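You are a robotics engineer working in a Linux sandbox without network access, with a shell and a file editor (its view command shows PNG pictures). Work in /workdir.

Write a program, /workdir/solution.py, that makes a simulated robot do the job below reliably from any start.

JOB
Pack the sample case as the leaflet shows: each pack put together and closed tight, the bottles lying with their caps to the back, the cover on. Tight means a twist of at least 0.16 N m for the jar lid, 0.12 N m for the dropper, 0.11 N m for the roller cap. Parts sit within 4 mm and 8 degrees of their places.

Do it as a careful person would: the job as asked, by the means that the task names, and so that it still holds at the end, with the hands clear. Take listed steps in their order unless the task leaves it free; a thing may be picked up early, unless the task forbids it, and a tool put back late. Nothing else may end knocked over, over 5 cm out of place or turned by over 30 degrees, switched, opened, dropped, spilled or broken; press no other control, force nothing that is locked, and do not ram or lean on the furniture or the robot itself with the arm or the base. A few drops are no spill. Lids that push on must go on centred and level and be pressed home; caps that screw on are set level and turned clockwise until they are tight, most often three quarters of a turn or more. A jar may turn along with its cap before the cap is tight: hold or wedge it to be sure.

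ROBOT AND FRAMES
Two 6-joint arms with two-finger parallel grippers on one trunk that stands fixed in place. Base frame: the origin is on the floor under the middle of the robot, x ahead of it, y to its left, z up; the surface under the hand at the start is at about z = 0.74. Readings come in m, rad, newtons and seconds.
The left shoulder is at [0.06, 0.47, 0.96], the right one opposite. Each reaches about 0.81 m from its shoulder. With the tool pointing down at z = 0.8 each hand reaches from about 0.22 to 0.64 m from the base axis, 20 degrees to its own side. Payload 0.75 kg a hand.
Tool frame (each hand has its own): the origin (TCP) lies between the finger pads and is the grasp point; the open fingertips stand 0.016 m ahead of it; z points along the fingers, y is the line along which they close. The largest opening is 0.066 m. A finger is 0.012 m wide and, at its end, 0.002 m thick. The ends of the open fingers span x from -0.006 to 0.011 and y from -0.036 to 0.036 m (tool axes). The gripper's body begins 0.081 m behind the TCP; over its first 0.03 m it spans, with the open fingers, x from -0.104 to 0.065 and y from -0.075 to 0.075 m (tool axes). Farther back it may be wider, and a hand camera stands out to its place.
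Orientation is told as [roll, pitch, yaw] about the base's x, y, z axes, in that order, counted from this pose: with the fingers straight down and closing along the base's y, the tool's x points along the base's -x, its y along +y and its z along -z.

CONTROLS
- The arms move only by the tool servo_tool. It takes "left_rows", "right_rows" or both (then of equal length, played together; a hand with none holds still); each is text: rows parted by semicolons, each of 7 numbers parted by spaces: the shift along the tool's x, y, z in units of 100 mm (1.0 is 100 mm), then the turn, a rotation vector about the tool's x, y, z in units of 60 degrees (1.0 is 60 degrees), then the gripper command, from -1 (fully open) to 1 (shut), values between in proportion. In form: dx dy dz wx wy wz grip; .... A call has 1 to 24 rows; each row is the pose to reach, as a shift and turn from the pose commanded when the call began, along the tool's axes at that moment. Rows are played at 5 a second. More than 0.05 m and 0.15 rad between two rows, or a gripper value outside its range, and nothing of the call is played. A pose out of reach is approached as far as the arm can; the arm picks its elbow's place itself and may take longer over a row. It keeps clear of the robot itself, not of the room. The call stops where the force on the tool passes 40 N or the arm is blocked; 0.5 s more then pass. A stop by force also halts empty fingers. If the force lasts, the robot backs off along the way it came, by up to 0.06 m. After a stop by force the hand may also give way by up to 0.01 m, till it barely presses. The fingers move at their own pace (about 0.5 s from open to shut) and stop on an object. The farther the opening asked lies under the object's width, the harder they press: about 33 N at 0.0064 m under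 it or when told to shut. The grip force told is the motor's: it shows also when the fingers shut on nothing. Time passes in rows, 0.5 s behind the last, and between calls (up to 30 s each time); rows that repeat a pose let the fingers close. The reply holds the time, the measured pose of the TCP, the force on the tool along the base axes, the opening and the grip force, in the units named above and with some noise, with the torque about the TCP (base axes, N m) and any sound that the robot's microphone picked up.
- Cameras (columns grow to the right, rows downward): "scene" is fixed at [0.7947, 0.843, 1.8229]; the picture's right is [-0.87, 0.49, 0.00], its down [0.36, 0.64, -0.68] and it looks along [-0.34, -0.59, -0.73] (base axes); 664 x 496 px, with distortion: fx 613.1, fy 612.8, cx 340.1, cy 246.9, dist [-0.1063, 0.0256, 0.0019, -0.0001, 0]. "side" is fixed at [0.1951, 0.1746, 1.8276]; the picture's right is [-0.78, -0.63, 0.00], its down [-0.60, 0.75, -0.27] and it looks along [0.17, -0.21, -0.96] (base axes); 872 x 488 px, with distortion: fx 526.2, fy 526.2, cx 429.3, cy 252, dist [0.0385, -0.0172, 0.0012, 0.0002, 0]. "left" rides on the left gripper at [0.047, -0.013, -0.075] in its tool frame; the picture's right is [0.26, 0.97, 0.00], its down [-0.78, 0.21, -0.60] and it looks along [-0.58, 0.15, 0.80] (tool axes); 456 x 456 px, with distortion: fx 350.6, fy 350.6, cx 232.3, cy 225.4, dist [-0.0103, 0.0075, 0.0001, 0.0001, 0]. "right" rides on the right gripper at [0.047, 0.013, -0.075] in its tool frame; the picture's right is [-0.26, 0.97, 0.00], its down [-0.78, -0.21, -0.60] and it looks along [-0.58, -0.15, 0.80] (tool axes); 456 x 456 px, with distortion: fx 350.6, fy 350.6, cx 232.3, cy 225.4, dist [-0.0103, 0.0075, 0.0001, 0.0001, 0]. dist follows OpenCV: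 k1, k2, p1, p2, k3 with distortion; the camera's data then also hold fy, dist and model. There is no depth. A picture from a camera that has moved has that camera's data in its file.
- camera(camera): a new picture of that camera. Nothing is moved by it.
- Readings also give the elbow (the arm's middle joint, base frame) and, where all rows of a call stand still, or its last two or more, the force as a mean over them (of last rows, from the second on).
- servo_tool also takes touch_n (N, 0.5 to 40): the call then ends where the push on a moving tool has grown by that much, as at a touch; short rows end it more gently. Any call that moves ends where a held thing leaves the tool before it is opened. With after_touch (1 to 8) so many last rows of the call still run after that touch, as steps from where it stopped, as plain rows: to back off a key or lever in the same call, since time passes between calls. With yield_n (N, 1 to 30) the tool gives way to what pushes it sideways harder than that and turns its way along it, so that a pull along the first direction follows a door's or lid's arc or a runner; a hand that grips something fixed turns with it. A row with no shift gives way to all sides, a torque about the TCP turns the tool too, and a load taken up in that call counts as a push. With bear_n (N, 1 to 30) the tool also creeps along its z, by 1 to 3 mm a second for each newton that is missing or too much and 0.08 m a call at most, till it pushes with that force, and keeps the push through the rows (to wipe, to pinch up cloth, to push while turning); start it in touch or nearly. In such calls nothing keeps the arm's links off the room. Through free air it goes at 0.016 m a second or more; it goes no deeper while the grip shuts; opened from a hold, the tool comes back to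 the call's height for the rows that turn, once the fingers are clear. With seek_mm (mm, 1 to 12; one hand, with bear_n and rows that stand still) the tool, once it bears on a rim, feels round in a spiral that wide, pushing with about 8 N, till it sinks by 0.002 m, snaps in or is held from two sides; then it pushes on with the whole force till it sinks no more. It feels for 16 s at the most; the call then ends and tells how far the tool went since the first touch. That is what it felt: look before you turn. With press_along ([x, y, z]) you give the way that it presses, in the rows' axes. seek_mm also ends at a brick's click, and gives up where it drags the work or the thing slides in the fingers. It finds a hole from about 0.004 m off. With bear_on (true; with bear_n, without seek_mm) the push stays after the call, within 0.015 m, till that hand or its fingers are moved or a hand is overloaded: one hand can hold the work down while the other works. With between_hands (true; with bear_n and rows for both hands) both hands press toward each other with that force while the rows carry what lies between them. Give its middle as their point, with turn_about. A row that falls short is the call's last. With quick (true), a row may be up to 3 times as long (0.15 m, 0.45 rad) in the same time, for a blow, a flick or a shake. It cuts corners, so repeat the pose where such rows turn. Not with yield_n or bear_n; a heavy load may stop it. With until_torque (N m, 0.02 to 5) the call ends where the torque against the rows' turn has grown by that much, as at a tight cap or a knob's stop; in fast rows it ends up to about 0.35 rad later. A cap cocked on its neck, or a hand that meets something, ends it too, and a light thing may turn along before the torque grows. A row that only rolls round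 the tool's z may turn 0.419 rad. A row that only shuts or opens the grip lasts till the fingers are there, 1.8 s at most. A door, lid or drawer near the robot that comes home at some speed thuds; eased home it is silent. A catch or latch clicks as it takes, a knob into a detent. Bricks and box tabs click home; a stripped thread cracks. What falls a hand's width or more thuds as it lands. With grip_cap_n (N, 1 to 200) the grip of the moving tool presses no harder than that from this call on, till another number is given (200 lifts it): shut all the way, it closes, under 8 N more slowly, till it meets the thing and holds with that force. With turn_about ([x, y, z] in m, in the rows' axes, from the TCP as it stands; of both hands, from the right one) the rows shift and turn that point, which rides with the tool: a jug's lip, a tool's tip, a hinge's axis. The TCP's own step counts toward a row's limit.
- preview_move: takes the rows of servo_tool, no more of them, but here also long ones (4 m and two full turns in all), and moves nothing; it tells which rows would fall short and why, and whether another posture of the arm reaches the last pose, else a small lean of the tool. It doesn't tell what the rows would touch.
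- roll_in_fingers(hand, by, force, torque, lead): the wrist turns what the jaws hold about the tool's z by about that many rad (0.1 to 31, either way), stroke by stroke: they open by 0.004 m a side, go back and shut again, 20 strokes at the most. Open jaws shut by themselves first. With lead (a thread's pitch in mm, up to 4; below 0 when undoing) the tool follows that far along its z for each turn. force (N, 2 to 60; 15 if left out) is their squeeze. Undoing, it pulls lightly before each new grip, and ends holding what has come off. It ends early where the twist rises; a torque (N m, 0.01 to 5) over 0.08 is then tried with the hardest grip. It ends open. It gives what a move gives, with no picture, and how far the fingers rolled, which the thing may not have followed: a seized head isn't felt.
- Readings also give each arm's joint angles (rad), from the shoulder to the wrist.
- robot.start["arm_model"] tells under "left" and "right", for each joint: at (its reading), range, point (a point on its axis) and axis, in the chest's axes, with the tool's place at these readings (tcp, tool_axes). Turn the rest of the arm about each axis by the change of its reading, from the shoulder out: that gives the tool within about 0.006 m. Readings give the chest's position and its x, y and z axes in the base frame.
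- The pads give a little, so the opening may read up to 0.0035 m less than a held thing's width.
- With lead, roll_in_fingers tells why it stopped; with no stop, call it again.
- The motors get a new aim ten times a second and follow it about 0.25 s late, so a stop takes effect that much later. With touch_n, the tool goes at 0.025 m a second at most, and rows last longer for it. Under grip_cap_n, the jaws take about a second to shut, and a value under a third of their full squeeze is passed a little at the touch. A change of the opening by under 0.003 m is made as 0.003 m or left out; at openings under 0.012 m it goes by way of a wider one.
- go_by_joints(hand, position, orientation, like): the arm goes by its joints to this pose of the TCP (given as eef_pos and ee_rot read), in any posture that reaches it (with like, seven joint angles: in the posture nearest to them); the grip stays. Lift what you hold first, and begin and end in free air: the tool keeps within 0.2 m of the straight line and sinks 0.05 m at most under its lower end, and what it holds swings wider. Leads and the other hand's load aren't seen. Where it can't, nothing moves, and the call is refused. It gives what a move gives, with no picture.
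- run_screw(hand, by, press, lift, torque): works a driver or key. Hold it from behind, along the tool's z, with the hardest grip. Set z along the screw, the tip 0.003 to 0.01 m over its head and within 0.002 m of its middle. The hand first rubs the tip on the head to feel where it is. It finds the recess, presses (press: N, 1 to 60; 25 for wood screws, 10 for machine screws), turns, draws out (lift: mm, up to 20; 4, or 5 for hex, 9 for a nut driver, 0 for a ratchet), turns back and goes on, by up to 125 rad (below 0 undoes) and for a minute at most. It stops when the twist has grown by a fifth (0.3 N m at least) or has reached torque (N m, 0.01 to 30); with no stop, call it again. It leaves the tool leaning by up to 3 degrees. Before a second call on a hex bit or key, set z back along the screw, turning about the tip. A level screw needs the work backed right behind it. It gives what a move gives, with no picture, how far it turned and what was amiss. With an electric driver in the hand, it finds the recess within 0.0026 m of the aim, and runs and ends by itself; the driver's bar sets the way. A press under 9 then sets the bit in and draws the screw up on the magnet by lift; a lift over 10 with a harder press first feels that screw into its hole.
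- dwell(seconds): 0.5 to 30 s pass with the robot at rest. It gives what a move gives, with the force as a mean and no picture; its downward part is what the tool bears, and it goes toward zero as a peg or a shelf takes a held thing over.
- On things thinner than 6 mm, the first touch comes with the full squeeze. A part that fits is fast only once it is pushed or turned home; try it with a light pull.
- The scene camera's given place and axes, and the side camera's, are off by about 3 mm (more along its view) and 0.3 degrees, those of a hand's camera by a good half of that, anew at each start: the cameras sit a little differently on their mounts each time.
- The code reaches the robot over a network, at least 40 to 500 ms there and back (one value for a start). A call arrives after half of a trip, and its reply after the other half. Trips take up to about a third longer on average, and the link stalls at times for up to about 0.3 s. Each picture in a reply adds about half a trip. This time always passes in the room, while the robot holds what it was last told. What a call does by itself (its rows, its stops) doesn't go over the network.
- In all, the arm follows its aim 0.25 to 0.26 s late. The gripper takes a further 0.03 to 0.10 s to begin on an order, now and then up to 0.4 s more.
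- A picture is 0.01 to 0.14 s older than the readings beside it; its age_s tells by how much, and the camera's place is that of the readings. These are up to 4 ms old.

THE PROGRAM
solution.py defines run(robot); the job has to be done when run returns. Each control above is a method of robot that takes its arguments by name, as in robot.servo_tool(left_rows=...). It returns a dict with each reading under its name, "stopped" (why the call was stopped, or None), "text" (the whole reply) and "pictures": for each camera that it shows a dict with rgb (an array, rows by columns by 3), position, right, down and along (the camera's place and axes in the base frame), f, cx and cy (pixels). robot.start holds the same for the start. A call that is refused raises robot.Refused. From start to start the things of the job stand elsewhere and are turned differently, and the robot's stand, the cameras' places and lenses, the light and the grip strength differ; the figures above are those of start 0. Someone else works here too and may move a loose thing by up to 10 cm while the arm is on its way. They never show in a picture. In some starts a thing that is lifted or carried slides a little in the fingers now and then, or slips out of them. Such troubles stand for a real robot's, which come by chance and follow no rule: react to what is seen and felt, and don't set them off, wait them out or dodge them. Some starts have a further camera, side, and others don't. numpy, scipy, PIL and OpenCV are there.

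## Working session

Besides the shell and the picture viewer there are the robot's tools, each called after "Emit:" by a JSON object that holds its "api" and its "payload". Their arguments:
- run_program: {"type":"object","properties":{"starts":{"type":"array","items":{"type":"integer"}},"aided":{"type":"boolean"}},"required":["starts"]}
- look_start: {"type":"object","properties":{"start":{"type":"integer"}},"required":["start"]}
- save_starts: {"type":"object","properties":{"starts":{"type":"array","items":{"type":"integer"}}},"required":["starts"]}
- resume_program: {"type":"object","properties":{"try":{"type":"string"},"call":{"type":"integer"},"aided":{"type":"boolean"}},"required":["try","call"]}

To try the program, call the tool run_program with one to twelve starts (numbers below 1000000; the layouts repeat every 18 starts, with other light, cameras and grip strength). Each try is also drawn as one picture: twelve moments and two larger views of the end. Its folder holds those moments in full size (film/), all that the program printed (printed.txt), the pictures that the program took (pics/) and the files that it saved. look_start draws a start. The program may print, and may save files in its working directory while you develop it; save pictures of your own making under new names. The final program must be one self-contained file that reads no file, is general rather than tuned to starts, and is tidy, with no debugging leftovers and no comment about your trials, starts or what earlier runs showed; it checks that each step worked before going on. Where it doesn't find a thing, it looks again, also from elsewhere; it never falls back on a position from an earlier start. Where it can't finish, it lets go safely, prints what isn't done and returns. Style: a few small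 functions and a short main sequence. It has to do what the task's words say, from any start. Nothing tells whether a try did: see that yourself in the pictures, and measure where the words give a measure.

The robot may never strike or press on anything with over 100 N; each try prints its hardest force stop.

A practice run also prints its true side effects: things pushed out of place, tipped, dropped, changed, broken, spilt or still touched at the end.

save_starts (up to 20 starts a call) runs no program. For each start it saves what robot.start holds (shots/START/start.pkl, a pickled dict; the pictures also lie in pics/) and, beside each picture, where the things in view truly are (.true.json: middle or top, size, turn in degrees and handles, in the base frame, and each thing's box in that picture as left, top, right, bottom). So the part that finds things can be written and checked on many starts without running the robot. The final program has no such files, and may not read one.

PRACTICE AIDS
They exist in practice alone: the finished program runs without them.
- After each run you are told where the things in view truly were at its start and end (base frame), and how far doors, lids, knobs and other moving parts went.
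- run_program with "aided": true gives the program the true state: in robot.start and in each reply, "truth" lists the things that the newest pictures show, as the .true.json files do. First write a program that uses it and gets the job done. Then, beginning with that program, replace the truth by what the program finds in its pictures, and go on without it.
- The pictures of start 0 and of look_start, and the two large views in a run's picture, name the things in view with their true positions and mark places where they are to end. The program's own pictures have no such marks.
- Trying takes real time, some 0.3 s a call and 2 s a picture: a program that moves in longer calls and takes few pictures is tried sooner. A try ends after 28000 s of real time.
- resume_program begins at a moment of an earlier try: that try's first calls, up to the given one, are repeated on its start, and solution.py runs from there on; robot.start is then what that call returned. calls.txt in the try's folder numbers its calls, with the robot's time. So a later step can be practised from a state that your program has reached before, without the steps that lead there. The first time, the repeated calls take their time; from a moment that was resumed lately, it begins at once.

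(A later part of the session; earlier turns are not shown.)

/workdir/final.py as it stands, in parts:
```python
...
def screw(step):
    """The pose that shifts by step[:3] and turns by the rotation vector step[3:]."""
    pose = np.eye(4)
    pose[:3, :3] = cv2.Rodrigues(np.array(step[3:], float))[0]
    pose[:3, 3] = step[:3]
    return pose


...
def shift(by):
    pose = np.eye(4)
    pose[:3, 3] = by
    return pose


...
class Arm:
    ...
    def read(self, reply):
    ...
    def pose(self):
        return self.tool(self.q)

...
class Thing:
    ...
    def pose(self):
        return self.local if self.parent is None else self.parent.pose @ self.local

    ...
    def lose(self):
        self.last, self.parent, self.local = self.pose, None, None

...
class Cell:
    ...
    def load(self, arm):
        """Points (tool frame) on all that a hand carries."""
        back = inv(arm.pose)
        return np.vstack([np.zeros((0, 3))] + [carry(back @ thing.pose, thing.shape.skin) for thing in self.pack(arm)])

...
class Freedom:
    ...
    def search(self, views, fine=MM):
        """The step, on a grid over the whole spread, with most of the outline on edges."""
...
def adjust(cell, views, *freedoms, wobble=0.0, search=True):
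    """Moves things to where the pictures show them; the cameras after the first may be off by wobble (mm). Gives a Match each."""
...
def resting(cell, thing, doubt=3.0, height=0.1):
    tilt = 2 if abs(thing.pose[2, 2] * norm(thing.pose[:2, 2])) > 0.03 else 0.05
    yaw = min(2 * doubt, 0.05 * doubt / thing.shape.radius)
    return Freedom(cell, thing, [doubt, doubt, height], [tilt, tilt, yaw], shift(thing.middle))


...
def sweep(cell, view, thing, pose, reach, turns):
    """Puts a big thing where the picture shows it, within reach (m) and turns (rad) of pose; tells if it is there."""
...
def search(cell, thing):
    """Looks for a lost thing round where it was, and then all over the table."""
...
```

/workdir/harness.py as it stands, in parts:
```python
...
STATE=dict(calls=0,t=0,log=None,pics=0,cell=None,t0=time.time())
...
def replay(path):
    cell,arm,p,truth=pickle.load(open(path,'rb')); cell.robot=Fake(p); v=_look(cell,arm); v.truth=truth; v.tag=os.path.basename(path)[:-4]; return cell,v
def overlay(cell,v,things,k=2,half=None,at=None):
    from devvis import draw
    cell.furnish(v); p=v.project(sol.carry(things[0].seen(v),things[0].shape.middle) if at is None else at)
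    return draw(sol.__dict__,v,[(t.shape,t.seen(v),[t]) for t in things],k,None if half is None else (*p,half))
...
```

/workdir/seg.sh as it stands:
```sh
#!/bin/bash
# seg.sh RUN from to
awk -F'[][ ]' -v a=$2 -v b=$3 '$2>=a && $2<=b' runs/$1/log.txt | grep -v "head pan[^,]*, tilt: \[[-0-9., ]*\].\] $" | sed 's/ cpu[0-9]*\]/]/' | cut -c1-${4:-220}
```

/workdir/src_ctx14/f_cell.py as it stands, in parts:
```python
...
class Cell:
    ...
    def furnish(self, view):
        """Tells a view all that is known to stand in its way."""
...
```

```bash
cd /workdir; ./seg.sh 060_start252 1255 1520 175 | grep -v "adjust ('\(compact\|cover\)'.*\] \[[0-9, ]*\]$x" | awk 'NR<=120' | grep -v "^\[1269\|^\[1270 .*adjust\|^\[1452 .*adjust"
```

```text
[1260 2212s]     lowered [0.8, 0.1, -1.0, -0.9] [-1.82, 0.08, -2.91] tips 26.983 over 2.912
[1270 2226s] seated? compact 9.904 6.222
[1270 2226s]     true? compact d=[-7.1, 1.9, 0.0] tilt 0/0
[1270 2226s] == put_in_cover
[1274 2238s]   adjust ('hanger', [-0.5, 0.7, 0.0, -0.0, 0.0, 0.1], 0.49) [167]
[1279 2250s]   adjust ('case', [0.9, -0.0, -0.0, 0.0, -0.0, -0.0], 0.67) [458, 0, 0, 0, 82, 31, 44, 21, 0, 29, 75, 27, 147]
[1282 2254s]   adjust ('cover', [-0.6, -0.1, -0.0, -0.0, 0.0, -0.0], 0.64) [292]
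[1282 2254s] grasp cover left 1.63 [-0.04, 0.46, 0.25, -0.98, 0.71, -1.42]
[1285 2260s]   adjust ('cover', [0.6, -0.9, -0.0, -0.0, 0.0, 0.4], 0.4) [118]
[1285 2260s]     true? cover d=[-4.8, -0.3, -0.0] tilt 0/0
[1289 2265s]   closed on cover 23.2 [-0.54, 0.5, 0.47]
[1292 2268s]   held cover [] [] [0.0, 0.0, 0.0, 0.0, 0.0, -0.0]
[1296 2273s]   held cover [] [] [0.0, 0.0, 0.0, 0.0, 0.0, -0.0]
[1305 2294s]   adjust ('case', [1.3, 0.4, -0.0, -0.0, 0.0, -0.1], 0.48) [457, 0, 0, 0, 63, 46, 26, 15, 0, 26, 73, 19, 87, 472, 1, 0, 0, 72, 34, 33, 25, 0, 26, 77, 30, 76]
[1305 2294s]   adjust ('case', [0.2, 0.0, -0.2, -0.2, 0.2, 0.0], 0.49) [458, 0, 0, 0, 70, 47, 26, 22, 0, 24, 75, 16, 88]
[1305 2294s]   adjust ('case', [-1.0, 0.0, 0.1, -0.1, 0.0, -0.1], 0.49) [447, 8, 0, 0, 81, 39, 32, 23, 0, 18, 76, 21, 71]
[1305 2294s]   adjust ('cover', [0.9, -0.5, -0.3, -0.1, 0.2, -0.2], 0.49) [237, 299]
[1305 2294s]   adjust ('cover', [0.1, -0.0, -0.0, -0.0, 0.1, 0.0], 0.48) [236, 304]
[1305 2294s]   adjust ('cover', [0.0, 0.0, -0.0, -0.0, 0.0, 0.0], 0.48) [236, 303]
[1305 2294s]     true? cover d=[-5.3, 0.8, -1.0] tilt 1/1 case d=[-6.3, 1.5, -0.0] tilt 0/0
[1318 2311s]     lowered [4.8, 5.1, 5.1, 4.9, 4.6, 5.5, 3.9, 1.5, -1.1, -3.8, -7.4] [-3.26, -0.32, -7.42] tips 82.198 over 19.417
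[1326 2318s]     lowered [0.7, -0.7, -3.6, -6.2] [0.7, 3.49, -6.22] tips 80.146 over 17.425
[1334 2326s]     lowered [0.7, -1.0, -3.7, -7.1] [-1.4, 1.44, -7.09] tips 80.078 over 17.303
[1340 2332s]     lowered [1.6, -1.2, -3.8, -7.1] [-1.37, 2.58, -7.11] tips 80.093 over 17.265
[1347 2339s]     lowered [1.4, -1.5, -4.1, -7.3] [-1.75, -0.27, -7.34] tips 80.265 over 17.473
[1355 2347s]     lowered [1.9, -0.1, -4.0, -7.3] [-0.99, 1.76, -7.31] tips 80.384 over 17.542
[1363 2355s]     lowered [1.3, -1.0, -4.3, -7.4] [-0.07, 1.64, -7.44] tips 80.447 over 17.708
[1371 2362s]     lowered [1.7, -1.4, -4.1, -6.8] [-1.87, 1.89, -6.76] tips 79.913 over 17.113
[1378 2369s]     lowered [1.1, -1.5, -4.5] [0.12, 1.0, -4.51] tips 80.697 over 17.918
[1386 2377s]     lowered [-0.5, -1.1, -3.9, -7.2] [-1.1, 1.29, -7.22] tips 80.479 over 17.678
[1394 2384s]     lowered [1.3, -1.4, -4.0, -7.4] [-2.44, 0.92, -7.36] tips 80.481 over 17.697
[1394 2384s] TROUBLE the cover did not go into its seat
[1397 2388s] == put_in_cover
[1400 2391s]   held cover [] [] [0.0, 0.0, 0.0, 0.0, 0.0, -0.0]
[1407 2407s]   adjust ('case', [7.9, -1.8, -0.2, 0.0, -0.0, 1.5], 0.37) [394, 17, 9, 7, 58, 34, 21, 14, 4, 18, 59, 23, 62, 426, 4, 2, 0, 58, 51, 30, 15, 0, 22, 59, 19, 91]
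[1407 2407s]   adjust ('case', [0.4, -0.1, -0.1, -0.1, -0.2, 0.0], 0.46) [407, 1, 0, 0, 62, 27, 22, 20, 0, 19, 54, 18, 60]
[1407 2407s]   adjust ('case', [0.8, -0.2, -0.2, 0.1, -0.0, 0.2], 0.39) [469, 1, 0, 0, 63, 43, 26, 21, 0, 18, 56, 13, 91]
[1407 2407s]   adjust ('cover', [2.8, 5.9, -2.3, 0.1, -0.3, -4.8], 0.2) [215, 221]
[1407 2407s]   adjust ('cover', [0.5, 2.0, 0.9, -0.0, 0.2, 0.1], 0.21) [205, 225]
[1407 2407s]   adjust ('cover', [-0.4, 1.1, 0.5, -0.0, 0.1, -0.3], 0.22) [210, 223]
[1407 2407s]     true? cover d=[-7.1, -13.2, -3.3] tilt 1/2 case d=[-7.4, 1.8, -0.1] tilt 0/0
[1420 2423s]     lowered [5.4, 4.5, 3.8, 4.3, 4.7, 4.4, 4.5, 3.8, 0.6, -1.8, -4.0, -6.7] [-0.81, 2.49, -6.69] tips 78.195 over 14.693
[1425 2428s]     lowered [0.7, -1.5, -3.8, -5.8] [-1.48, 1.99, -5.8] tips 76.365 over 12.873
[1430 2434s]     lowered [1.9, -0.7, -2.7, -4.5] [-1.48, 0.16, -4.53] tips 71.909 over 8.501
[1439 2446s]   adjust ('case', [-0.0, -0.6, -0.0, -0.0, 0.0, -0.1], 0.38) [525, 1, 0, 0, 92, 62, 49, 24, 0, 28, 78, 19, 120, 355, 2, 0, 0, 101, 32, 33, 25, 0, 19, 60, 18, 101]
[1439 2446s]   adjust ('case', [-0.0, -0.0, -0.2, 0.1, -0.1, -0.1], 0.4) [521, 0, 0, 0, 90, 61, 48, 22, 0, 25, 80, 19, 120]
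[1439 2446s]   adjust ('case', [1.7, -0.6, 0.3, -0.1, 0.1, 0.5], 0.38) [348, 3, 0, 0, 99, 38, 31, 23, 0, 19, 57, 18, 105]
[1439 2446s]   adjust ('cover', [1.0, 2.2, -0.1, 0.0, -0.0, 0.0], 0.12) [226, 224]
[1439 2446s]   adjust ('cover', [2.9, 2.7, 0.0, 0.1, -0.0, -0.8], 0.12) [216, 253]
[1439 2446s]   adjust ('cover', [3.0, 2.1, 0.0, -0.1, 0.0, 1.2], 0.16) [231, 243]
[1439 2446s]   adjust ('cover', [1.5, 2.7, -0.0, -0.1, -0.2, 0.5], 0.17) [326, 269]
[1439 2446s]   adjust ('cover', [-0.3, 1.7, -0.0, 0.0, 0.0, -1.2], 0.15) [335, 250]
[1439 2446s]   adjust ('cover', [1.0, 4.5, -0.0, -0.2, -0.1, 0.4], 0.19) [291, 261]
[1439 2446s]   adjust ('cover', [0.8, -5.1, 0.1, 0.2, 0.0, -1.0], 0.16) [262, 254]
[1439 2446s]   adjust ('cover', [0.8, 1.2, -0.2, -0.0, -0.0, -0.1], 0.14) [278, 235]
[1439 2446s]   adjust ('cover', [1.2, 1.7, 0.0, -0.1, -0.1, 0.2], 0.21) [251, 226]
[1439 2446s] seated? cover 0.524 2.099
[1446 2460s]   adjust ('case', [0.7, -0.1, -0.0, 0.0, 0.0, 0.1], 0.38) [444, 0, 0, 0, 87, 58, 48, 21, 0, 26, 67, 23, 111, 442, 2, 0, 0, 89, 62, 22, 22, 0, 25, 62, 12, 119]
[1446 2460s]   adjust ('case', [-0.6, 0.1, -0.1, 0.0, -0.1, -0.1], 0.39) [516, 0, 0, 0, 88, 67, 48, 28, 0, 25, 80, 20, 121]
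[1446 2460s]   adjust ('case', [-0.8, 0.4, 0.2, -0.0, 0.0, 0.1], 0.36) [355, 11, 0, 0, 103, 46, 30, 32, 0, 17, 60, 15, 109]
[1446 2460s]   adjust ('case', [-0.3, 0.0, -0.1, 0.2, -0.1, 0.0], 0.39) [436, 0, 0, 0, 91, 72, 45, 19, 0, 23, 72, 17, 105]
[1446 2460s]   adjust ('case', [0.1, -0.6, -0.3, 0.1, 0.1, 0.2], 0.39) [445, 1, 0, 0, 88, 63, 21, 23, 0, 22, 60, 10, 119]
[1446 2460s]   adjust ('cover', [1.8, 2.6, -0.0, 0.0, 0.0, -0.1], 0.16) [230, 231, 202, 235]
[1446 2460s]   adjust ('cover', [2.4, 3.9, -0.1, 0.0, -0.0, -1.1], 0.1) [215, 266, 201, 240]
[1446 2460s]   adjust ('cover', [3.7, 3.1, 0.0, -0.1, 0.1, 1.4], 0.15) [233, 240, 206, 238]
[1446 2460s]   adjust ('cover', [1.2, 2.8, -0.0, -0.1, -0.1, 0.3], 0.14) [327, 268, 230, 296]
[1446 2460s]   adjust ('cover', [0.2, 2.7, -0.1, 0.1, 0.1, -1.2], 0.13) [336, 252, 255, 285]
[1446 2460s]   adjust ('cover', [1.1, 1.8, -0.0, -0.1, -0.1, 0.3], 0.17) [281, 265, 205, 293]
[1446 2460s]   adjust ('cover', [1.5, -4.3, 0.1, -0.0, -0.0, 0.1], 0.11) [255, 247, 237, 271]
[1446 2460s]   adjust ('cover', [1.0, -1.5, 0.0, -0.1, 0.0, 0.2], 0.15) [266, 240, 194, 302]
[1446 2460s]   adjust ('cover', [1.3, 3.1, 0.3, -0.1, -0.1, 0.2], 0.14) [253, 225, 194, 277]
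[1446 2460s] seated? cover 2.13 2.202
[1452 2473s] seated? cover 2.478 3.883
[1452 2473s]     true? cover d=[-6.3, -4.9, 1.0] tilt 5/5
[1452 2473s] TROUBLE the cover does not seem to be in its seat
[1454 2478s] == put_in_cover
[1459 2493s]   adjust ('hanger', [-0.1, 0.4, 0.0, 0.0, 0.0, -0.2], 0.48) [152]
[1463 2503s]   adjust ('case', [-0.0, 0.4, 0.0, -0.0, -0.0, -0.3], 0.39) [525, 0, 0, 0, 95, 68, 54, 31, 0, 26, 89, 22, 114]
[1463 2503s]   adjust ('cover', [3.6, -3.1, 0.0, -2.5, -1.1, -2.0], 0.45) [189]
[1463 2503s] grasp cover left 1.64 [-0.84, 0.73, -0.33, 0.5, 0.62, 2.47]
[1468 2527s]   adjust ('cover', [0.8, 7.7, -0.0, -3.9, -2.3, -1.1], 0.38) [95]
[1468 2527s]     true? cover d=[-5.4, 2.8, 1.0] tilt 3/5
[1472 2538s]   closed on cover 23.8 [-0.77, 0.13, -0.21]
[1475 2541s]   held cover [] [] [0.0, 0.0, 0.0, -0.0, -0.0, -0.0]
[1478 2543s]   held cover [] [] [0.0, 0.0, 0.0, -0.0, -0.0, -0.0]
[1485 2559s]   adjust ('case', [0.8, 0.3, -0.2, -0.0, 0.0, -0.3], 0.38) [489, 0, 0, 0, 63, 44, 25, 22, 0, 21, 62, 15, 87, 449, 0, 0, 0, 72, 32, 28, 22, 0, 20, 71, 28, 53]
[1485 2559s]   adjust ('case', [0.3, 0.1, -0.2, 0.0, 0.0, 0.1], 0.43) [489, 1, 0, 0, 66, 44, 25, 22, 0, 21, 62, 15, 86]
[1485 2559s]   adjust ('case', [-0.6, 0.1, -0.1, 0.0, -0.0, -0.1], 0.33) [449, 0, 0, 0, 72, 37, 28, 30, 0, 20, 72, 18, 54]
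[1485 2559s]   adjust ('cover', [-0.3, -0.2, -0.8, 0.5, -0.0, 1.1], 0.39) [199, 208]
[1485 2559s]   adjust ('cover', [0.8, 0.3, 0.5, 0.2, 3.0, -0.6], 0.34) [206, 205]
[1485 2559s]   adjust ('cover', [-0.2, 0.1, 0.1, 0.2, 0.0, -0.2], 0.4) [206, 210]
[1485 2559s]     true? cover d=[-6.5, 0.9, 0.2] tilt 2/2 case d=[-6.5, 1.2, -0.2] tilt 0/0
```

```bash
cd /workdir; ls runs/060_start252/looks | awk -F. '$1>=1285' | tr '\n' ' '; python3 - <<'EOF'
import harness as H,numpy as np,pickle,glob
from sol import *
for c in ('1285','1292','1296','1301','1305','1400','1404','1407','1439','1485'):
    fs=glob.glob(f'runs/060_start252/looks/{c}.pkl')
    if not fs: continue
    cell,arm,p,truth=pickle.load(open(fs[0],'rb'))
    print(c,arm.name,[(n,np.round(truth[n]['centre'],4).tolist(),round(truth[n]['yaw'],1),round(truth[n]['tilt'],1),truth[n]['call']) for n in ('cover','case','compact')],[round(float(np.degrees(np.arctan2(*cell[n].pose[1::-1,0]))),1) for n in ('cover','case') if cell[n].known])
EOF
python3 lv.py 060_start252 "cover,case" 228 1.3 2 1301 1305 1404 1407
```

```text
1285.pkl 1292.pkl 1296.pkl 1299.pkl 1303.pkl 1400.pkl 1403.pkl 1406.pkl 1436.pkl 1439.pkl 1442.pkl 1446.pkl 1449.pkl 1452.pkl 1459.pkl 1463.pkl 1468.pkl 1475.pkl 1478.pkl 1481.pkl 1484.pkl 1507.pkl 1510.pkl 1285 left [('cover', [0.557, 0.31, 0.787], -90.0, 0, 1285), ('case', [0.547, 0.018, 0.763], -90.0, 0, 1285), ('compact', [0.508, 0.101, 0.776], 1.0, 0, 1285)] [89.9, 0.3]
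1292 left [('cover', [0.554, 0.309, 0.846], -90.0, 0, 1292), ('case', [0.547, 0.018, 0.763], -90.0, 0, 1292), ('compact', [0.508, 0.101, 0.776], 1.0, 0, 1292)] [90.1, 0.3]
1296 left [('cover', [0.543, 0.022, 0.851], -90.0, 1, 1296), ('case', [0.547, 0.018, 0.763], -90.0, 0, 1296), ('compact', [0.508, 0.101, 0.776], 1.0, 0, 1296)] [90.3, 0.3]
1400 left [('cover', [0.536, 0.033, 0.854], -95.0, 1, 1400), ('case', [0.556, 0.016, 0.763], -88.0, 0, 1400), ('compact', [0.519, 0.096, 0.784], 17.0, 15, 1400)] [90.2, 0.2]
1439 left [('cover', [0.556, 0.03, 0.802], -88.0, 5, 1439), ('case', [0.556, 0.016, 0.763], -88.0, 0, 1439), ('compact', [0.518, 0.096, 0.783], 15.0, 15, 1439)] [1.8]
```

```bash
cd /workdir; sed -n '1304,1328p' runs/060_start252/calls.txt | cut -c1-200; ./seg.sh 060_start252 1306 1394 220 | grep said; python3 lv.py 060_start252 "cover,case" 228 1.4 2 1299 1303 1403 1406
```

```text
1304 2293.5 s servo_tool
1305 2294.3 s servo_tool
1306 2298.3 s servo_tool
1307 2299.1 s servo_tool
1308 2300.0 s servo_tool
1309 2301.1 s servo_tool
1310 2302.1 s servo_tool
1311 2303.2 s servo_tool
1312 2304.3 s servo_tool
1313 2305.3 s servo_tool
1314 2306.4 s servo_tool
1315 2307.5 s servo_tool
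1316 2308.5 s servo_tool
1317 2309.6 s servo_tool
1318 2310.6 s servo_tool
1319 2311.7 s servo_tool
1320 2312.6 s servo_tool
1321 2313.4 s servo_tool
1322 2314.3 s servo_tool
1323 2315.1 s servo_tool
1324 2316.2 s servo_tool
1325 2317.2 s servo_tool
1326 2318.3 s servo_tool
1327 2319.3 s servo_tool
1328 2320.2 s servo_tool
```

View /workdir/view/a.png

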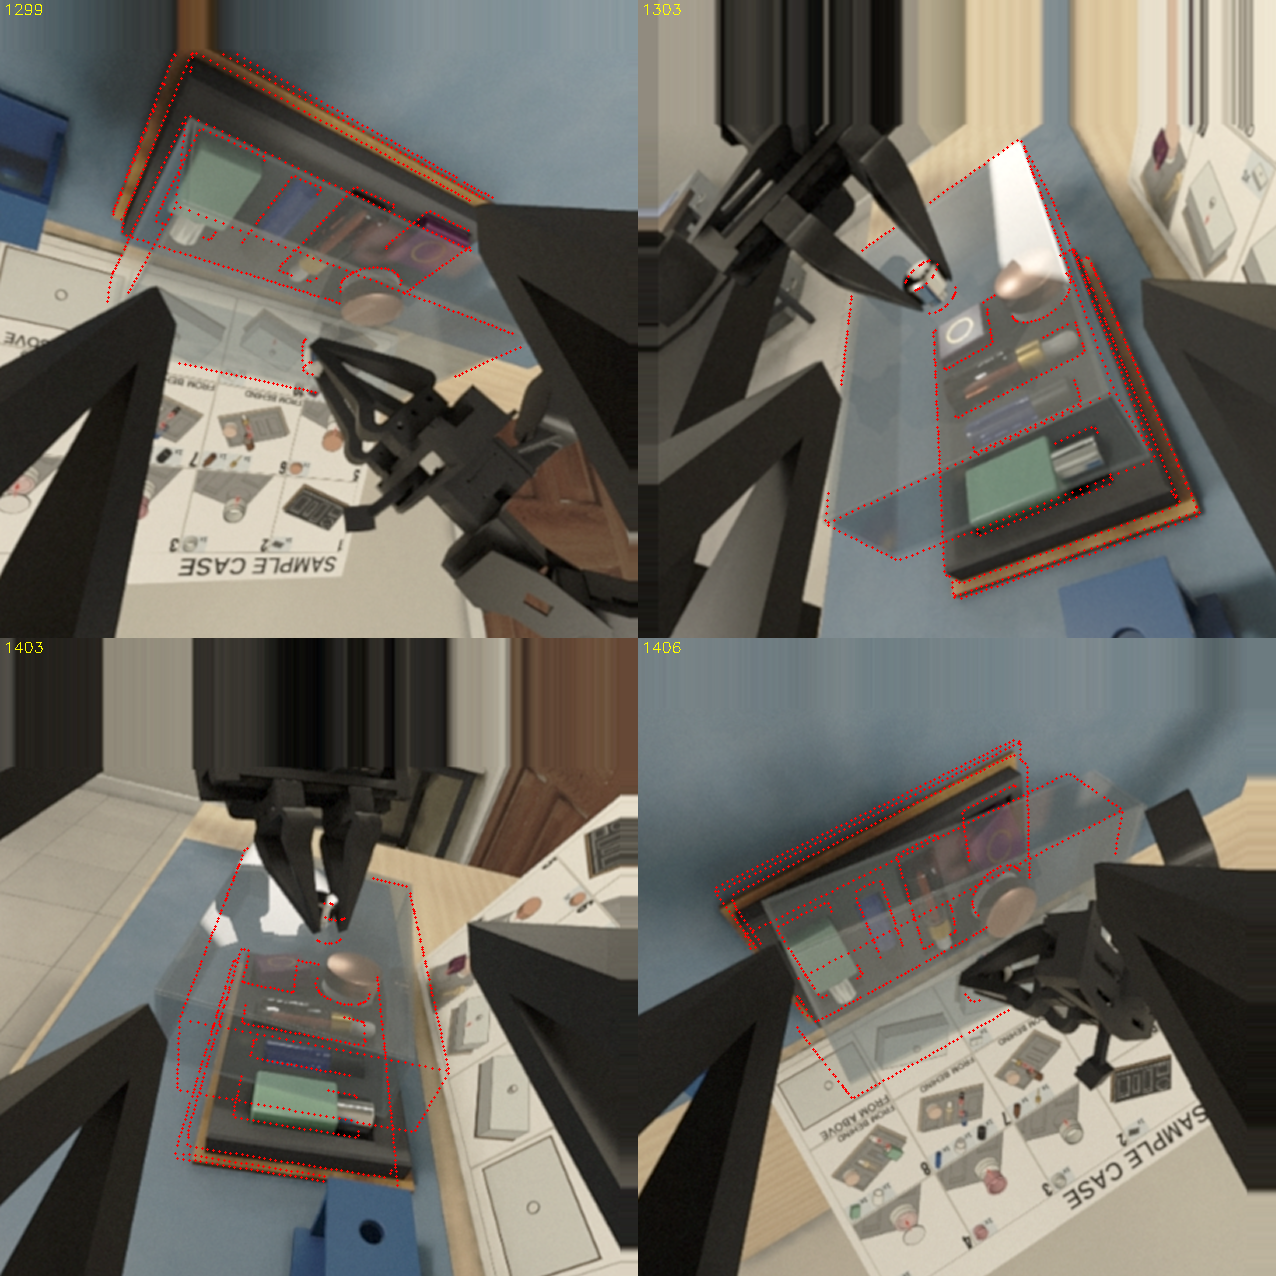

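```bash
cd /workdir; sed -n '/^class Arm/,$p' src/d_arm.py; sed -n 8,15p src/e_things.py | cut -c1-160
```

```text
class Arm:
    """One arm: its readings, their calibration, and motion that makes up for sag and friction.

    Joint angles (q) are as the motors read them. `errors` holds what lies between them and the truth:
    six joint offsets, a step of the shoulder and a step of the camera on its mount.
    """

    def __init__(self, cell, name, side):
        self.cell, self.name, self.side = cell, name, side
        self.shoulder = shift([0.06, 0.47 * side, 0.96])
        self.signs = np.array([-side, 1, 1, -side, 1, -side])
        self.errors, self.trails = np.zeros(18), np.zeros((2, 6))
        self.grip = WIDEST
        self.home = self.posture(shift([0.28, 0.42 * side, 1.05]) @ DOWN)
        self.read(cell.robot.start)
        self.forget()

    def read(self, reply):
        q = np.delete(reply[self.name + '_joint angles'], 2) * self.signs - [0, 0, np.pi / 2, 0, 0, 0]
        told = shift(reply[self.name + '_eef_pos'])
        told[:3, :3] = Rotation.from_euler('xyz', reply[self.name + '_ee_rot']).as_matrix() @ DOWN[:3, :3]
        weights = np.repeat([8.0, 1.5], 3)
        rates, rest = jacobian(q) * weights[:, None], small_step(self.shoulder @ links(q)[2], told) * weights
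        self.q = q + np.linalg.solve(rates.T @ rates + np.eye(6), rates.T @ rest)
        self.opening = reply[self.name + '_opening']
        self.holding = self.opening > 4 * MM and reply[self.name + '_grip_force'] > 1
        self.force, self.torque = np.array(reply[self.name + '_force']), np.array(reply[self.name + '_wrist_torque'])

    def tool(self, q, errors=None):
        errors = self.errors if errors is None else errors
        return self.shoulder @ screw(errors[6:12]) @ links(q + errors[:6])[2]

    @property
    def pose(self):
        return self.tool(self.q)

    @property
    def aim(self):
        return self.tool(self.goal)

    @property
    def mount(self):
        return CAMERA[self.side] @ screw(self.errors[12:])

    def posture(self, pose, margin=0.06):
        q = posture(inv(self.shoulder @ screw(self.errors[6:12])) @ pose)
        return q - self.errors[:6] if q is not None and is_sound(q - self.errors[:6], margin) else None

    def line(self, q, poses):
        """The joint angles along these poses, going on from q; None where the arm cannot follow them."""
        path = [q]
        for pose in poses:
            path.append(self.posture(pose, 0.01))
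            if path[-1] is None or abs(path[-1] - path[-2]).max() > 0.45:
                return None
        return path[1:]

    def balls(self, q, opening=None, load=None):
        """Balls (x, y, z, radius) that fill forearm and hand; load adds points (tool frame) of what it holds."""
        _, fore, tool = (self.shoulder @ screw(self.errors[6:12]) @ link for link in links(q + self.errors[:6]))
        one = FINGER_BALLS + [0, (self.opening if opening is None else opening) / 2, 0, 0]
        hand = np.vstack([one, one * [1, -1, 1, 1], PALM_BALLS] + ([] if load is None else [np.c_[load, 0 * load[:, 0]]]))
        return np.vstack([np.c_[carry(pose, balls[:, :3]), balls[:, 3]] for pose, balls in
                          ((fore, FOREARM_BALLS), (tool, hand))])

    def pieces(self, opening=None, fingers=FINGERS):
        """The fingers as (shape, pose in the tool's frame)."""
        half = (self.opening if opening is None else opening) / 2
        return [(shape, shift(Y * half * side)) for shape, side in zip(fingers, (1, -1))]

    def command(self, q):
        """The pose to order so that the joints come to rest at q and press with the force `push`."""
        sag, slack = sag_and_slack(q)
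        self.leaning = np.clip(self.leaning + (q + self.trim - self.target) / 0.0015, -1, 1)
        self.goal, self.target = q, q + self.trim
        bend = self.push @ self.aim[:3, :3] @ jacobian(q)[:3] / STIFFNESS if self.push.any() else 0
        trail = self.trails.mean(0) + (slack + (self.trails[1] - self.trails[0]) / 2) * self.leaning
        return self.shoulder @ links(self.target - sag + trail + bend)[2]

    def swing(self, q):
        """Goes straight in joint space, and learns how far the joints trail when they turn one way or the other."""
        self.trim = np.zeros(6)
        fine = [links(part)[2] for part in np.linspace(self.goal, q, 21)]
        longest = max(max(norm(step[:3]) / 0.035, norm(step[3:]) / 0.11) for step in map(small_step, fine, fine[1:]))
        count = int(max(20 * longest, abs(q - self.goal).max() / 0.15)) + 1
        self.play([q + (self.goal - q) * left / count for left in [*range(count - 1, 0, -1), 0.4, 0.1, 0]])
        self.trails += LEARNING * np.clip(q - self.q, -0.01, 0.01) * [self.leaning == -1, self.leaning == 1]

    def anchor(self):
        """Orders the present pose outright, so that the rows that follow count from a known one."""
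        order = self.command(self.goal)
        like = np.insert((self.goal + [0, 0, np.pi / 2, 0, 0, 0]) * self.signs, 2, 0)
        turned = Rotation.from_matrix(order[:3, :3] @ DOWN[:3, :3]).as_euler('xyz')
        self.cell.call('go_by_joints', hand=self.name, position=order[:3, 3].tolist(), orientation=turned.tolist(),
                       like=like.tolist())
        self.order = order

    def play(self, path):
        """Plays a row for each set of joint angles, and more where one would be too long."""
        poses = [self.order]
        for q in path:
            poses += steps(poses[-1], self.command(q), 0.047, 0.142)
        for first in range(1, len(poses), 24):
            orders = poses[first:first + 24]
            rows = [[*unscrew(inv(self.order) @ order) * np.repeat([10, 3 / np.pi], 3), 1 - 2 * self.grip / WIDEST]
                    for order in orders]
            text = ';'.join(' '.join(f'{number:.5f}' for number in row) for row in rows)
            self.order = orders[-1]
            stopped = self.cell.call('servo_tool', **{self.name + '_rows': text})['stopped']
            if stopped:
                self.forget()
            self.cell.check_holds()
            if stopped:
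                raise Trouble(f'the {self.name} arm was stopped: {stopped}')

    def forget(self):
        """Takes the measured pose for the commanded one, as the robot does after a stop."""
        self.goal = self.target = self.q
        self.leaning, self.trim, self.push = np.zeros(6), np.zeros(6), np.zeros(3)
        self.order = self.shoulder @ links(self.q)[2]

    def follow(self, poses):
        path = self.line(self.goal, poses)
        if path is None:
            raise Trouble(f'the {self.name} arm cannot reach there')
        self.play(path)

    def move(self, pose, speed=0.1):
        """Goes in a straight line."""
        self.follow(steps(self.aim, pose, speed / 5))

    @property
    def lag(self):
        return self.aim[:3, 3] - self.pose[:3, 3]

    def correct(self, free=np.zeros(3)):
        """Trims the big joints so that the next move makes up the lag, except along the direction `free`."""
        rates = self.aim[:3, :3] @ jacobian(self.goal)[:3, :3]
        lag = self.lag - free * (self.lag @ free)
        self.trim[:3] += 0.6 * np.linalg.solve(rates.T @ rates + 0.002 * np.eye(3), rates.T @ lag)

    def settle(self, within=MM, free=np.zeros(3)):
        for _ in range(3):
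            if norm(self.lag - free * (self.lag @ free)) > within:
                self.correct(free)
                self.play([self.goal])

    def press(self, force):
        self.push = np.array(force, float)
        self.play([self.goal] * 2)

        self.grip = float(np.clip(opening, 0, WIDEST))
        self.play([self.goal] * 2)


def steps(start, end, length=0.02, turned=0.12):
    """Poses along the straight way from start (left out) to end."""
    step = unscrew(inv(start) @ end)
    count = int(max(norm(step[:3]) / length, norm(step[3:]) / turned)) + 1
    return [start @ screw(step * (k + 1) / count) for k in range(count)]
def dome(radius, top):
    return [(radius * np.cos(a), top - radius + radius * np.sin(a)) for a in np.array([0, 30, 60, 85]) * DEG]


SHAPES = {
    'case': Shape(block(158, 254, 0, 6), np.vstack([block(144, 240, 6, 24.8), rectangle(141.6, 237.6, FOAM_TOP)]), step=4,
                  marks=[ring(27.2, FOAM_TOP, 34, 84), rectangle(48.5, 48.5, FOAM_TOP, -38, 84),
                         rectangle(108, 35.5, FOAM_TOP, 0, 18), rectangle(82.5, 22.8, FOAM_TOP, 0, -29),
```

```bash
cd /workdir; python3 - <<'EOF'
import glob,re
for f in sorted(glob.glob('runs/0[56]*/log.txt')):
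    t=open(f).read()
    if '== put_in_cover' not in t or f<'runs/055': continue
    t=t[t.index('== put_in_cover'):]
    out=[]
    for l in t.split('\n'):
        m=re.search(r'true\? cover d=\[(.*?)\] tilt (\S+) case d=\[(.*?)\]',l)
        if m: a,b=eval(m[1]),eval(m[3]); out.append(f"err({a[0]-b[0]:.1f} {a[1]-b[1]:.1f} {a[2]-b[2]:.1f}) t{m[2]}")
        m=re.search(r'lowered \[(.*?)\] \[(.*?)\] tips \S+ over (\S+)',l)
        if m: a,b=eval('['+m[1]+']'),eval(m[2]); out.append(f"[{a[0]:.0f}|{b[0]:.1f} {b[1]:.1f}|{float(m[3]):.1f}]")
        if 'TROUBLE' in l: out.append('T')
        m=re.search(r"adjust \('cover', .*?, (\S+)\) \[\d+, \d+\]$",l)
        if m and 'err' not in ' '.join(out[-1:]): sh=m[1]
        if out and out[-1].startswith('err') and 's' not in out[-1]: out[-1]+=' s'+sh
    print(f[5:17].replace('_start',' '),' '.join(out)[:230])
EOF
```

```text
Traceback (most recent call last):
  File "<stdin>", line 15, in <module>
NameError: name 'sh' is not defined
```

```bash
cd /workdir; cat > covers.py <<'EOF'
import glob,re,sys
for f in sorted(glob.glob(f'runs/{sys.argv[1]}/log.txt')):
    t=open(f).read()
    if '== put_in_cover' not in t: continue
    t=t[t.index('== put_in_cover'):]
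    out=[]; sh='?'
    for l in t.split('\n'):
        m=re.search(r"adjust \('cover', .*?, (\S+)\) \[[\d, ]+\]$",l)
        if m: sh=m[1]
        m=re.search(r'true\? cover d=\[(.*?)\] tilt (\S+) case d=\[(.*?)\]',l)
        if m: a,b=eval(m[1]),eval(m[3]); out.append(f"err({a[0]-b[0]:.1f} {a[1]-b[1]:.1f} {a[2]-b[2]:.1f}) t{m[2]} s{sh}")
        m=re.search(r'lowered \[(.*?)\] \[(.*?)\] tips \S+ over (\S+)',l)
        if m: a,b=eval('['+m[1]+']'),eval(m[2]); out.append(f"[{a[0]:.0f}|{b[0]:.1f} {b[1]:.1f}|{float(m[3]):.1f}]")
        if 'TROUBLE' in l: out.append('T')
    print(f[5:17].replace('_start',' '),' '.join(out)[:200])
EOF
python3 covers.py '05[5-9]*'; python3 covers.py '060*'
```

```text
055 127 err(0.7 -1.7 -2.9) t1/1 s0.37 err(0.7 -1.7 -2.9) t1/1 s0.37 [4|-0.2 0.4|-1.2]
055 129 err(1.8 2.1 -4.2) t1/1 s0.47 err(1.8 2.1 -4.2) t1/1 s0.47 [4|-0.8 -2.7|-0.0]
055 132 err(1.3 -0.2 -0.5) t1/0 s0.45 err(1.3 -0.2 -0.5) t1/0 s0.45 [4|-0.9 0.1|1.0]
055 133 err(0.8 -0.2 0.6) t0/1 s0.45 err(0.8 -0.2 0.6) t0/1 s0.45 [4|-0.0 0.2|1.6]
055 135 err(0.6 0.2 -0.6) t1/0 s0.41 err(0.6 0.2 -0.6) t1/0 s0.41 [0|-1.1 -1.6|0.9]
055 136 err(1.3 -0.7 -1.6) t1/0 s0.46 err(1.3 -0.7 -1.6) t1/0 s0.46 [6|0.2 -0.1|0.3]
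055 137 err(0.4 4.4 -1.8) t3/4 s0.45 err(0.4 4.4 -1.8) t3/4 s0.45 [4|0.1 4.8|15.4] [1|-2.4 1.1|15.2] [-4|0.6 1.1|15.8] [2|-0.7 1.2|15.3] [2|-1.5 0.4|14.5] [1|0.5 0.6|15.3] [2|-1.5 1.6|14.2] [1|0.1 0.8|15.0] [
055 138 err(-1.2 -1.5 -0.8) t1/1 s0.43 err(-1.2 -1.5 -0.8) t1/1 s0.43 [5|0.6 -0.9|-0.1]
055 139 err(1.3 -0.1 -1.2) t2/1 s0.48 err(1.3 -0.1 -1.2) t2/1 s0.48 [4|0.1 0.3|1.5]
055 141 err(1.3 -0.3 -2.0) t0/0 s0.45 err(1.3 -0.3 -2.0) t0/0 s0.45 [7|-0.4 -1.4|-0.3]
056 201 err(0.5 0.9 -1.5) t2/1 s0.43 [3|0.6 -0.8|0.5]
056 202 err(1.6 -0.2 -1.6) t1/0 s0.4 [5|-0.8 0.7|1.1]
056 203 T err(0.2 0.2 0.0) t1/0 s0.54 [5|0.8 -0.4|1.5]
056 204 err(2.0 0.4 -2.2) t0/0 s0.41 [5|-0.8 -0.2|0.0]
056 205 err(0.6 -0.8 -1.7) t1/0 s0.48 [5|-0.3 0.5|-0.2]
056 206 err(0.9 -0.6 -1.0) t1/0 s0.42 [6|-0.6 0.4|-0.1]
056 207 err(1.4 0.0 -2.7) t1/0 s0.48 [3|-0.9 0.2|0.2]
056 208 err(0.7 0.6 -1.5) t1/0 s0.42 [5|0.1 -0.4|0.9]
056 209 err(0.2 -0.7 -1.1) t1/0 s0.47 [4|-0.6 -0.1|0.8]
056 210 err(1.3 1.5 -2.1) t0/0 s0.42 [4|-1.3 0.1|-0.8]
058 211 err(-0.4 0.6 -0.9) t2/0 s0.38 [5|-0.4 -0.5|0.2]
058 212 err(0.8 0.4 -3.8) t1/0 s0.42 [7|-0.3 0.2|-1.3]
058 213 err(1.1 0.6 -0.7) t1/1 s0.56 [3|-0.1 0.1|1.4]
058 214 err(-0.3 0.1 -0.5) t1/0 s0.43 [6|-0.3 0.4|0.3]
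058 215 err(1.7 -0.6 -2.2) t0/0 s0.53 [3|-0.6 0.2|-0.2]
058 216 T err(0.7 0.2 -0.4) t0/0 s0.56 [6|-0.7 0.2|0.5]
058 217 err(1.4 -0.1 -2.2) t1/0 s0.43 [3|-1.2 -0.1|0.4]
058 218 err(0.3 0.9 -1.6) t1/1 s0.41 [4|0.1 -0.3|0.3]
058 219 err(0.2 0.1 -4.1) t4/4 s0.39 [4|-1.3 -0.8|0.1]
058 220 err(0.9 -0.7 -1.3) t1/1 s0.42 [5|-0.1 -0.2|0.0]
058 221 err(1.3 0.4 -0.9) t1/0 s0.4 [6|-0.1 -0.8|0.6]
059 223 err(0.8 -0.7 -1.2) t0/0 s0.45 [5|0.2 0.5|0.3]
059 224 err(2.2 -0.7 -2.2) t0/0 s0.38 [4|0.0 0.3|1.6]
059 225 err(0.5 -0.3 -2.0) t1/0 s0.4 [4|-0.2 0.5|1.4]
059 226 err(0.9 0.0 -1.5) t1/0 s0.41 [6|-0.8 -0.3|0.4]
059 230 err(1.0 0.2 -1.2) t2/0 s0.36 [3|-0.4 -1.2|1.4]
059 231 err(0.5 1.4 -1.4) t1/0 s0.47 [6|-1.1 -0.4|0.1]
059 233 err(1.8 0.0 -1.4) t1/1 s0.43 [5|-0.2 0.3|0.5]
059 236 err(1.3 0.7 -1.5) t1/1 s0.45 [4|-1.5 1.1|1.0]
059 237 err(0.4 -0.3 -1.6) t3/2 s0.34 [5|0.1 1.1|0.7]
060 250 err(0.5 -1.2 -0.4) t1/1 s0.42 [6|-0.3 -0.0|0.9]
060 251 err(1.2 0.2 -1.5) t1/1 s0.48 [4|-0.5 -0.6|0.2]
060 252 err(1.0 -0.7 -1.0) t1/1 s0.48 [5|-3.3 -0.3|19.4] [1|0.7 3.5|17.4] [1|-1.4 1.4|17.3] [2|-1.4 2.6|17.3] [1|-1.8 -0.3|17.5] [2|-1.0 1.8|17.5] [1|-0.1 1.6|17.7] [2|-1.9 1.9|17.1] [1|0.1 1.0|17.9] [-0|-1.1
060 253 err(0.3 -0.2 -0.1) t1/0 s0.56 [4|-1.0 -0.2|1.0]
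060 254 err(0.3 1.2 -2.4) t1/1 s0.49 [4|0.3 0.7|-0.6]
060 255 err(2.2 1.0 -2.5) t3/3 s0.43 [4|-0.5 0.3|-0.5]
060 256 err(0.3 0.8 -2.1) t1/0 s0.41 [5|0.2 0.5|-1.5]
060 258 err(1.1 0.0 -1.4) t1/1 s0.45 [5|-0.9 -0.3|0.0]
060 259 err(1.8 -0.5 -1.1) t1/0 s0.39 [1|0.5 1.2|0.5]
060 260 err(0.8 -0.7 -0.8) t1/1 s0.46 [6|0.2 0.9|0.2]
```

```bash
cd /workdir; python3 - <<'EOF'
import harness as H,numpy as np,cv2,time
import sol
from sol import *
H.STATE['quiet']=1
cell,v=H.replay('runs/060_start257/looks/0010.pkl')
l=cell['leaflet']; B=cell['board'].pose
l.put(B@screw([.187,-.121,0,0,0,2*DEG])); m=adjust(cell,[v],resting(cell,l),search=False)[0]; print(m,m.evidence,(inv(B)@l.pose)[:3,3])
cv2.imwrite('view/a.png',H.overlay(cell,v,[l],1.3)[250:,:,::-1])
for x in (0.25,0.2):
    l.lose(); cell.furnish(v); t=time.time(); print(sweep(cell, v, l, B @ shift(X * x), 0.18, 15 * DEG),(inv(B)@(l.pose if l.known else l.last))[:3,3],time.time()-t)
EOF
cat src/g_calib.py; sed -n '/def travel/,$p' src/f_cell.py
```

```text
Match(share=np.float64(0.7015219095730738), count=np.float64(178.0)) 8.02530324473573 [ 0.18122631 -0.11981824 -0.00000935]
False [ 0.16379709 -0.07638553 -0.00000641] 1.0852649211883545
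True [ 0.17990888 -0.11201126 -0.00000574] 1.4977025985717773


# ---------------------------------------------------------------- calibration

def grid(*axes):
    return np.array(list(itertools.product(*axes)))


def span(half, step):
    return np.arange(-round(half / step), round(half / step) + 1) * step


def looking_at(cell, arm, target, distances, count, tilt=0.9):
    """Random postures, well clear of everything, in which the hand's camera looks at the target."""
    found, obstacles = [], cell.obstacles(arm)
    for _ in range(40 * count):
        lean = heading(cell.random.uniform(0, 2 * np.pi)) * tilt * cell.random.uniform() ** 0.5
        camera = shift(target) @ turn(lean) @ turn(Z * cell.random.uniform(0, 2 * np.pi)) @ DOWN
        tool = camera @ shift(-Z * cell.random.uniform(*distances)) @ turn(-X * 10 * DEG) @ inv(arm.mount)
        q = arm.posture(tool, 0.15)
        if q is not None and cell.clearance(arm, [q], obstacles=obstacles) > 30 * MM:
            found.append(q)
        if len(found) == count:
            break
    return found


def camera_at(arm, q, rest, errors):
    return arm.tool(q, errors) @ CAMERA[arm.side] @ rest @ screw(errors[12:])


def most_telling(arm, options, count):
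    """The postures that together tell most about the arm's errors, in an order that keeps the way short."""
    rates = []
    for q in options:
        poses = [camera_at(arm, q, np.eye(4), errors) for errors in np.vstack([np.zeros(18), np.diag(ERROR_SPREAD)])]
        rates.append(np.array([small_step(poses[0], pose) for pose in poses[1:]]) / np.repeat([0.001, 0.003], 3))
    information, chosen = np.eye(18), []
    for _ in range(min(count, len(options))):
        best = np.argmax([np.linalg.slogdet(information + rate @ rate.T)[1] for rate in rates])
        information += rates[best] @ rates[best].T
        chosen.append(options.pop(best))
        del rates[best]
    order = [arm.q]
    while chosen:
        order.append(chosen.pop(np.argmin([norm(q - order[-1]) for q in chosen])))
    return order[1:]


def measure_mount(arm, views):
    """Where the camera sits on the hand, from the open fingers in its pictures."""
    sights = [Sight(view, shape, [(arm, k)], False) for view in views for k, shape in enumerate(FINGER_TIPS)]

    def place(x):
        return [inv(CAMERA[arm.side] @ screw(x)) @ pose for _, pose in arm.pieces(WIDEST)] * len(views)

    shifts = grid(span(5 * MM, 0.5 * MM), span(5 * MM, 0.5 * MM), span(9 * MM, MM), [0], [0], [0])
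    score = 0
    for sight, pose in zip(sights[:4], place(np.zeros(6))):
        poses = np.repeat(pose[None], len(shifts), 0)
        poses[:, :3, 3] -= shifts[:, :3]
        score += sight.view.agreement(sight.outline(pose), poses, 1.5)
    return fit(sights, place, ERROR_SPREAD[12:] * 3, (5, 4, 3, 2, 2), shifts[score.argmax()])


def aim_at_case(cell, view, doubt):
    """Corrects a view's pose, which may be turned by doubt (rad), by the case in its picture."""
    case = cell['case']
    cell.furnish(view)
    sight, seen = Sight(view, case.shape, [case]), case.seen(view)
    turns = grid([0], [0], [0], span(doubt, 0.007), span(doubt, 0.007), span(doubt / 2, 0.025))
    best = turns[view.agreement(sight.outline(seen), np.array([screw(-step) for step in turns]) @ seen, 1.5).argmax()]
    found = fit([sight], lambda x: [inv(screw(x)) @ seen], [0.02] * 3 + [0.1] * 3, (8, 8, 6, 4, 3, 2), best)
    view.pose = view.pose @ screw(found.x)
    cell.furnish(view)
    return found.match[0] / max(found.count[0], 50) > 0.3


def aim_at_board(cell, views):
    """Corrects the views' poses and the board's place beside the case; gives the firmness of each view's pose."""
    case, board = cell['case'], cell['board']

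    def place(x):
        return [inv(view.pose @ screw(step)) @ pose for view, step in zip(views, x[6:].reshape(-1, 6))
                for pose in (case.pose, board.pose @ screw(x[:6]))]

    found = fit([Sight(view, thing.shape, [thing]) for view in views for thing in (case, board)], place,
                [0.004, 0.004, 0, 0, 0, 0.01] + ([0.02] * 3 + [0.1] * 3) * len(views), (8, 8, 6, 4, 3, 2, 2, 2))
    board.put(board.pose @ screw(found.x[:6]))
    for view, step in zip(views, found.x[6:].reshape(-1, 6)):
        view.pose = view.pose @ screw(step)
    return [firmness(found.information[k:k + 6, k:k + 6] / 3, 0.0004, 0.0012) for k in range(3, 6 * len(views), 6)]


def firmness(information, shifted, turned):
    """Weights for the misses of a pose that a fit knows this well, and that is further off by these amounts."""
    return np.linalg.cholesky(inv(inv(information) + np.diag(np.repeat([shifted, turned], 3) ** 2))).T


def calibrate(cell, arm):
    """Finds an arm's errors from pictures of the case, taken in very different postures; gives these pictures."""
    views = []
    for q in most_telling(arm, looking_at(cell, arm, cell['case'].pose[:3, 3], (0.24, 0.36), 90), 8):
        cell.travel(arm, q, 25 * MM)
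        views.append(cell.look(arm))
    mount = measure_mount(arm, views)
    mount_weights = firmness(mount.information / 30, 0.0002, 0.0005)
    errors = np.r_[arm.errors[:12], mount.x]
    for doubt in (0.14, 0.03):
        for view in views:
            view.pose = camera_at(arm, view.q, view.rest, errors)
        good = [view for view in views if aim_at_case(cell, view, doubt)]
        weights = aim_at_board(cell, good)

        def misses(x):
            return np.concatenate([x / ERROR_SPREAD, mount_weights @ (x[12:] - mount.x)] + [
                weight @ small_step(view.pose, camera_at(arm, view.q, view.rest, x)) for view, weight in zip(good, weights)])

        errors = least_squares(misses, errors, loss='cauchy', f_scale=2.0, x_scale=ERROR_SPREAD).x
    note('calibrated', arm.name, (errors * 1000).round(1), norm(misses(errors)[18:].reshape(-1, 6), axis=1).round(1), cell['board'].pose[:2, 3] * 1000)
    if (norm(misses(errors)[24:].reshape(-1, 6), axis=1) < 7).sum() < 5:
        raise Trouble(f'could not calibrate the {arm.name} arm')
    arm.errors = errors
    return views
    def travel(self, arm, goal, margin=20 * MM, alone=True):
        """Takes the arm to these joint angles on a free way, which may begin and end close to things."""
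        if alone:
            self.park(self.other(arm))
        start, load, obstacles = arm.goal, self.load(arm), self.obstacles(arm)
        ends = [(arm.tool(q)[:3, 3], self.clearance(arm, [q], load=load, obstacles=obstacles)) for q in (start, goal)]

        def free(a, b):
            shares = np.linspace(0, 1, int(abs((b - a) * [4, 4, 3, 2, 2, 1]).max() / 0.1) + 2)[1:]
            for share in sorted(shares, key=lambda s: round(s * len(shares)) % 4):
                q = a + share * (b - a)
                at = arm.tool(q)[:3, 3]
                needed = min(margin, *(room - 2 * MM + 0.15 * norm(at - end) for end, room in ends))
                if not is_sound(q, -0.04) or self.clearance(arm, [q], load=load, obstacles=obstacles) < needed:
                    return False
            return True

        way = find_way(start, goal, free, self.random)
        while way:
            last = next(k for k in range(len(way) - 1, -1, -1) if k == 0 or free(arm.goal, way[k]))
            arm.swing(way[last])
            del way[:last + 1]


def between_balls(a, b):
    return (cdist(a[:, :3], b[:, :3]) - a[:, 3:] - b[:, 3]).min()


def find_way(start, goal, free, random):
    """Joint angles to pass from start to goal, each step free: straight, or by growing a tree from both ends."""
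    trees, lift = ([[start]], [[goal]]), np.array([0, -1, 0, 0, 0, 0.0])
    if free(start, goal):
        return [goal]
    for count in range(1200):
        own, far = trees[count % 2], trees[1 - count % 2]
        way = own[0] if count < 8 else own[random.integers(len(own))]
        step = lift * 0.1 * (1 + count // 2) if count < 8 else random.normal(0.2 * lift, 0.3) * random.uniform(0.05, 1.2)
        new = np.clip(way[-1] + step, LOWEST + 0.05, HIGHEST - 0.05)
        if not free(way[-1], new):
            continue
        own.append(way + [new])
        meeting = min(far, key=lambda other: norm(other[-1] - new) + other[-1][1])
        if free(new, meeting[-1]):
            whole = own[-1] + meeting[::-1]
            return (whole[::-1] if count % 2 else whole)[1:]
    raise Trouble('found no free way')
```

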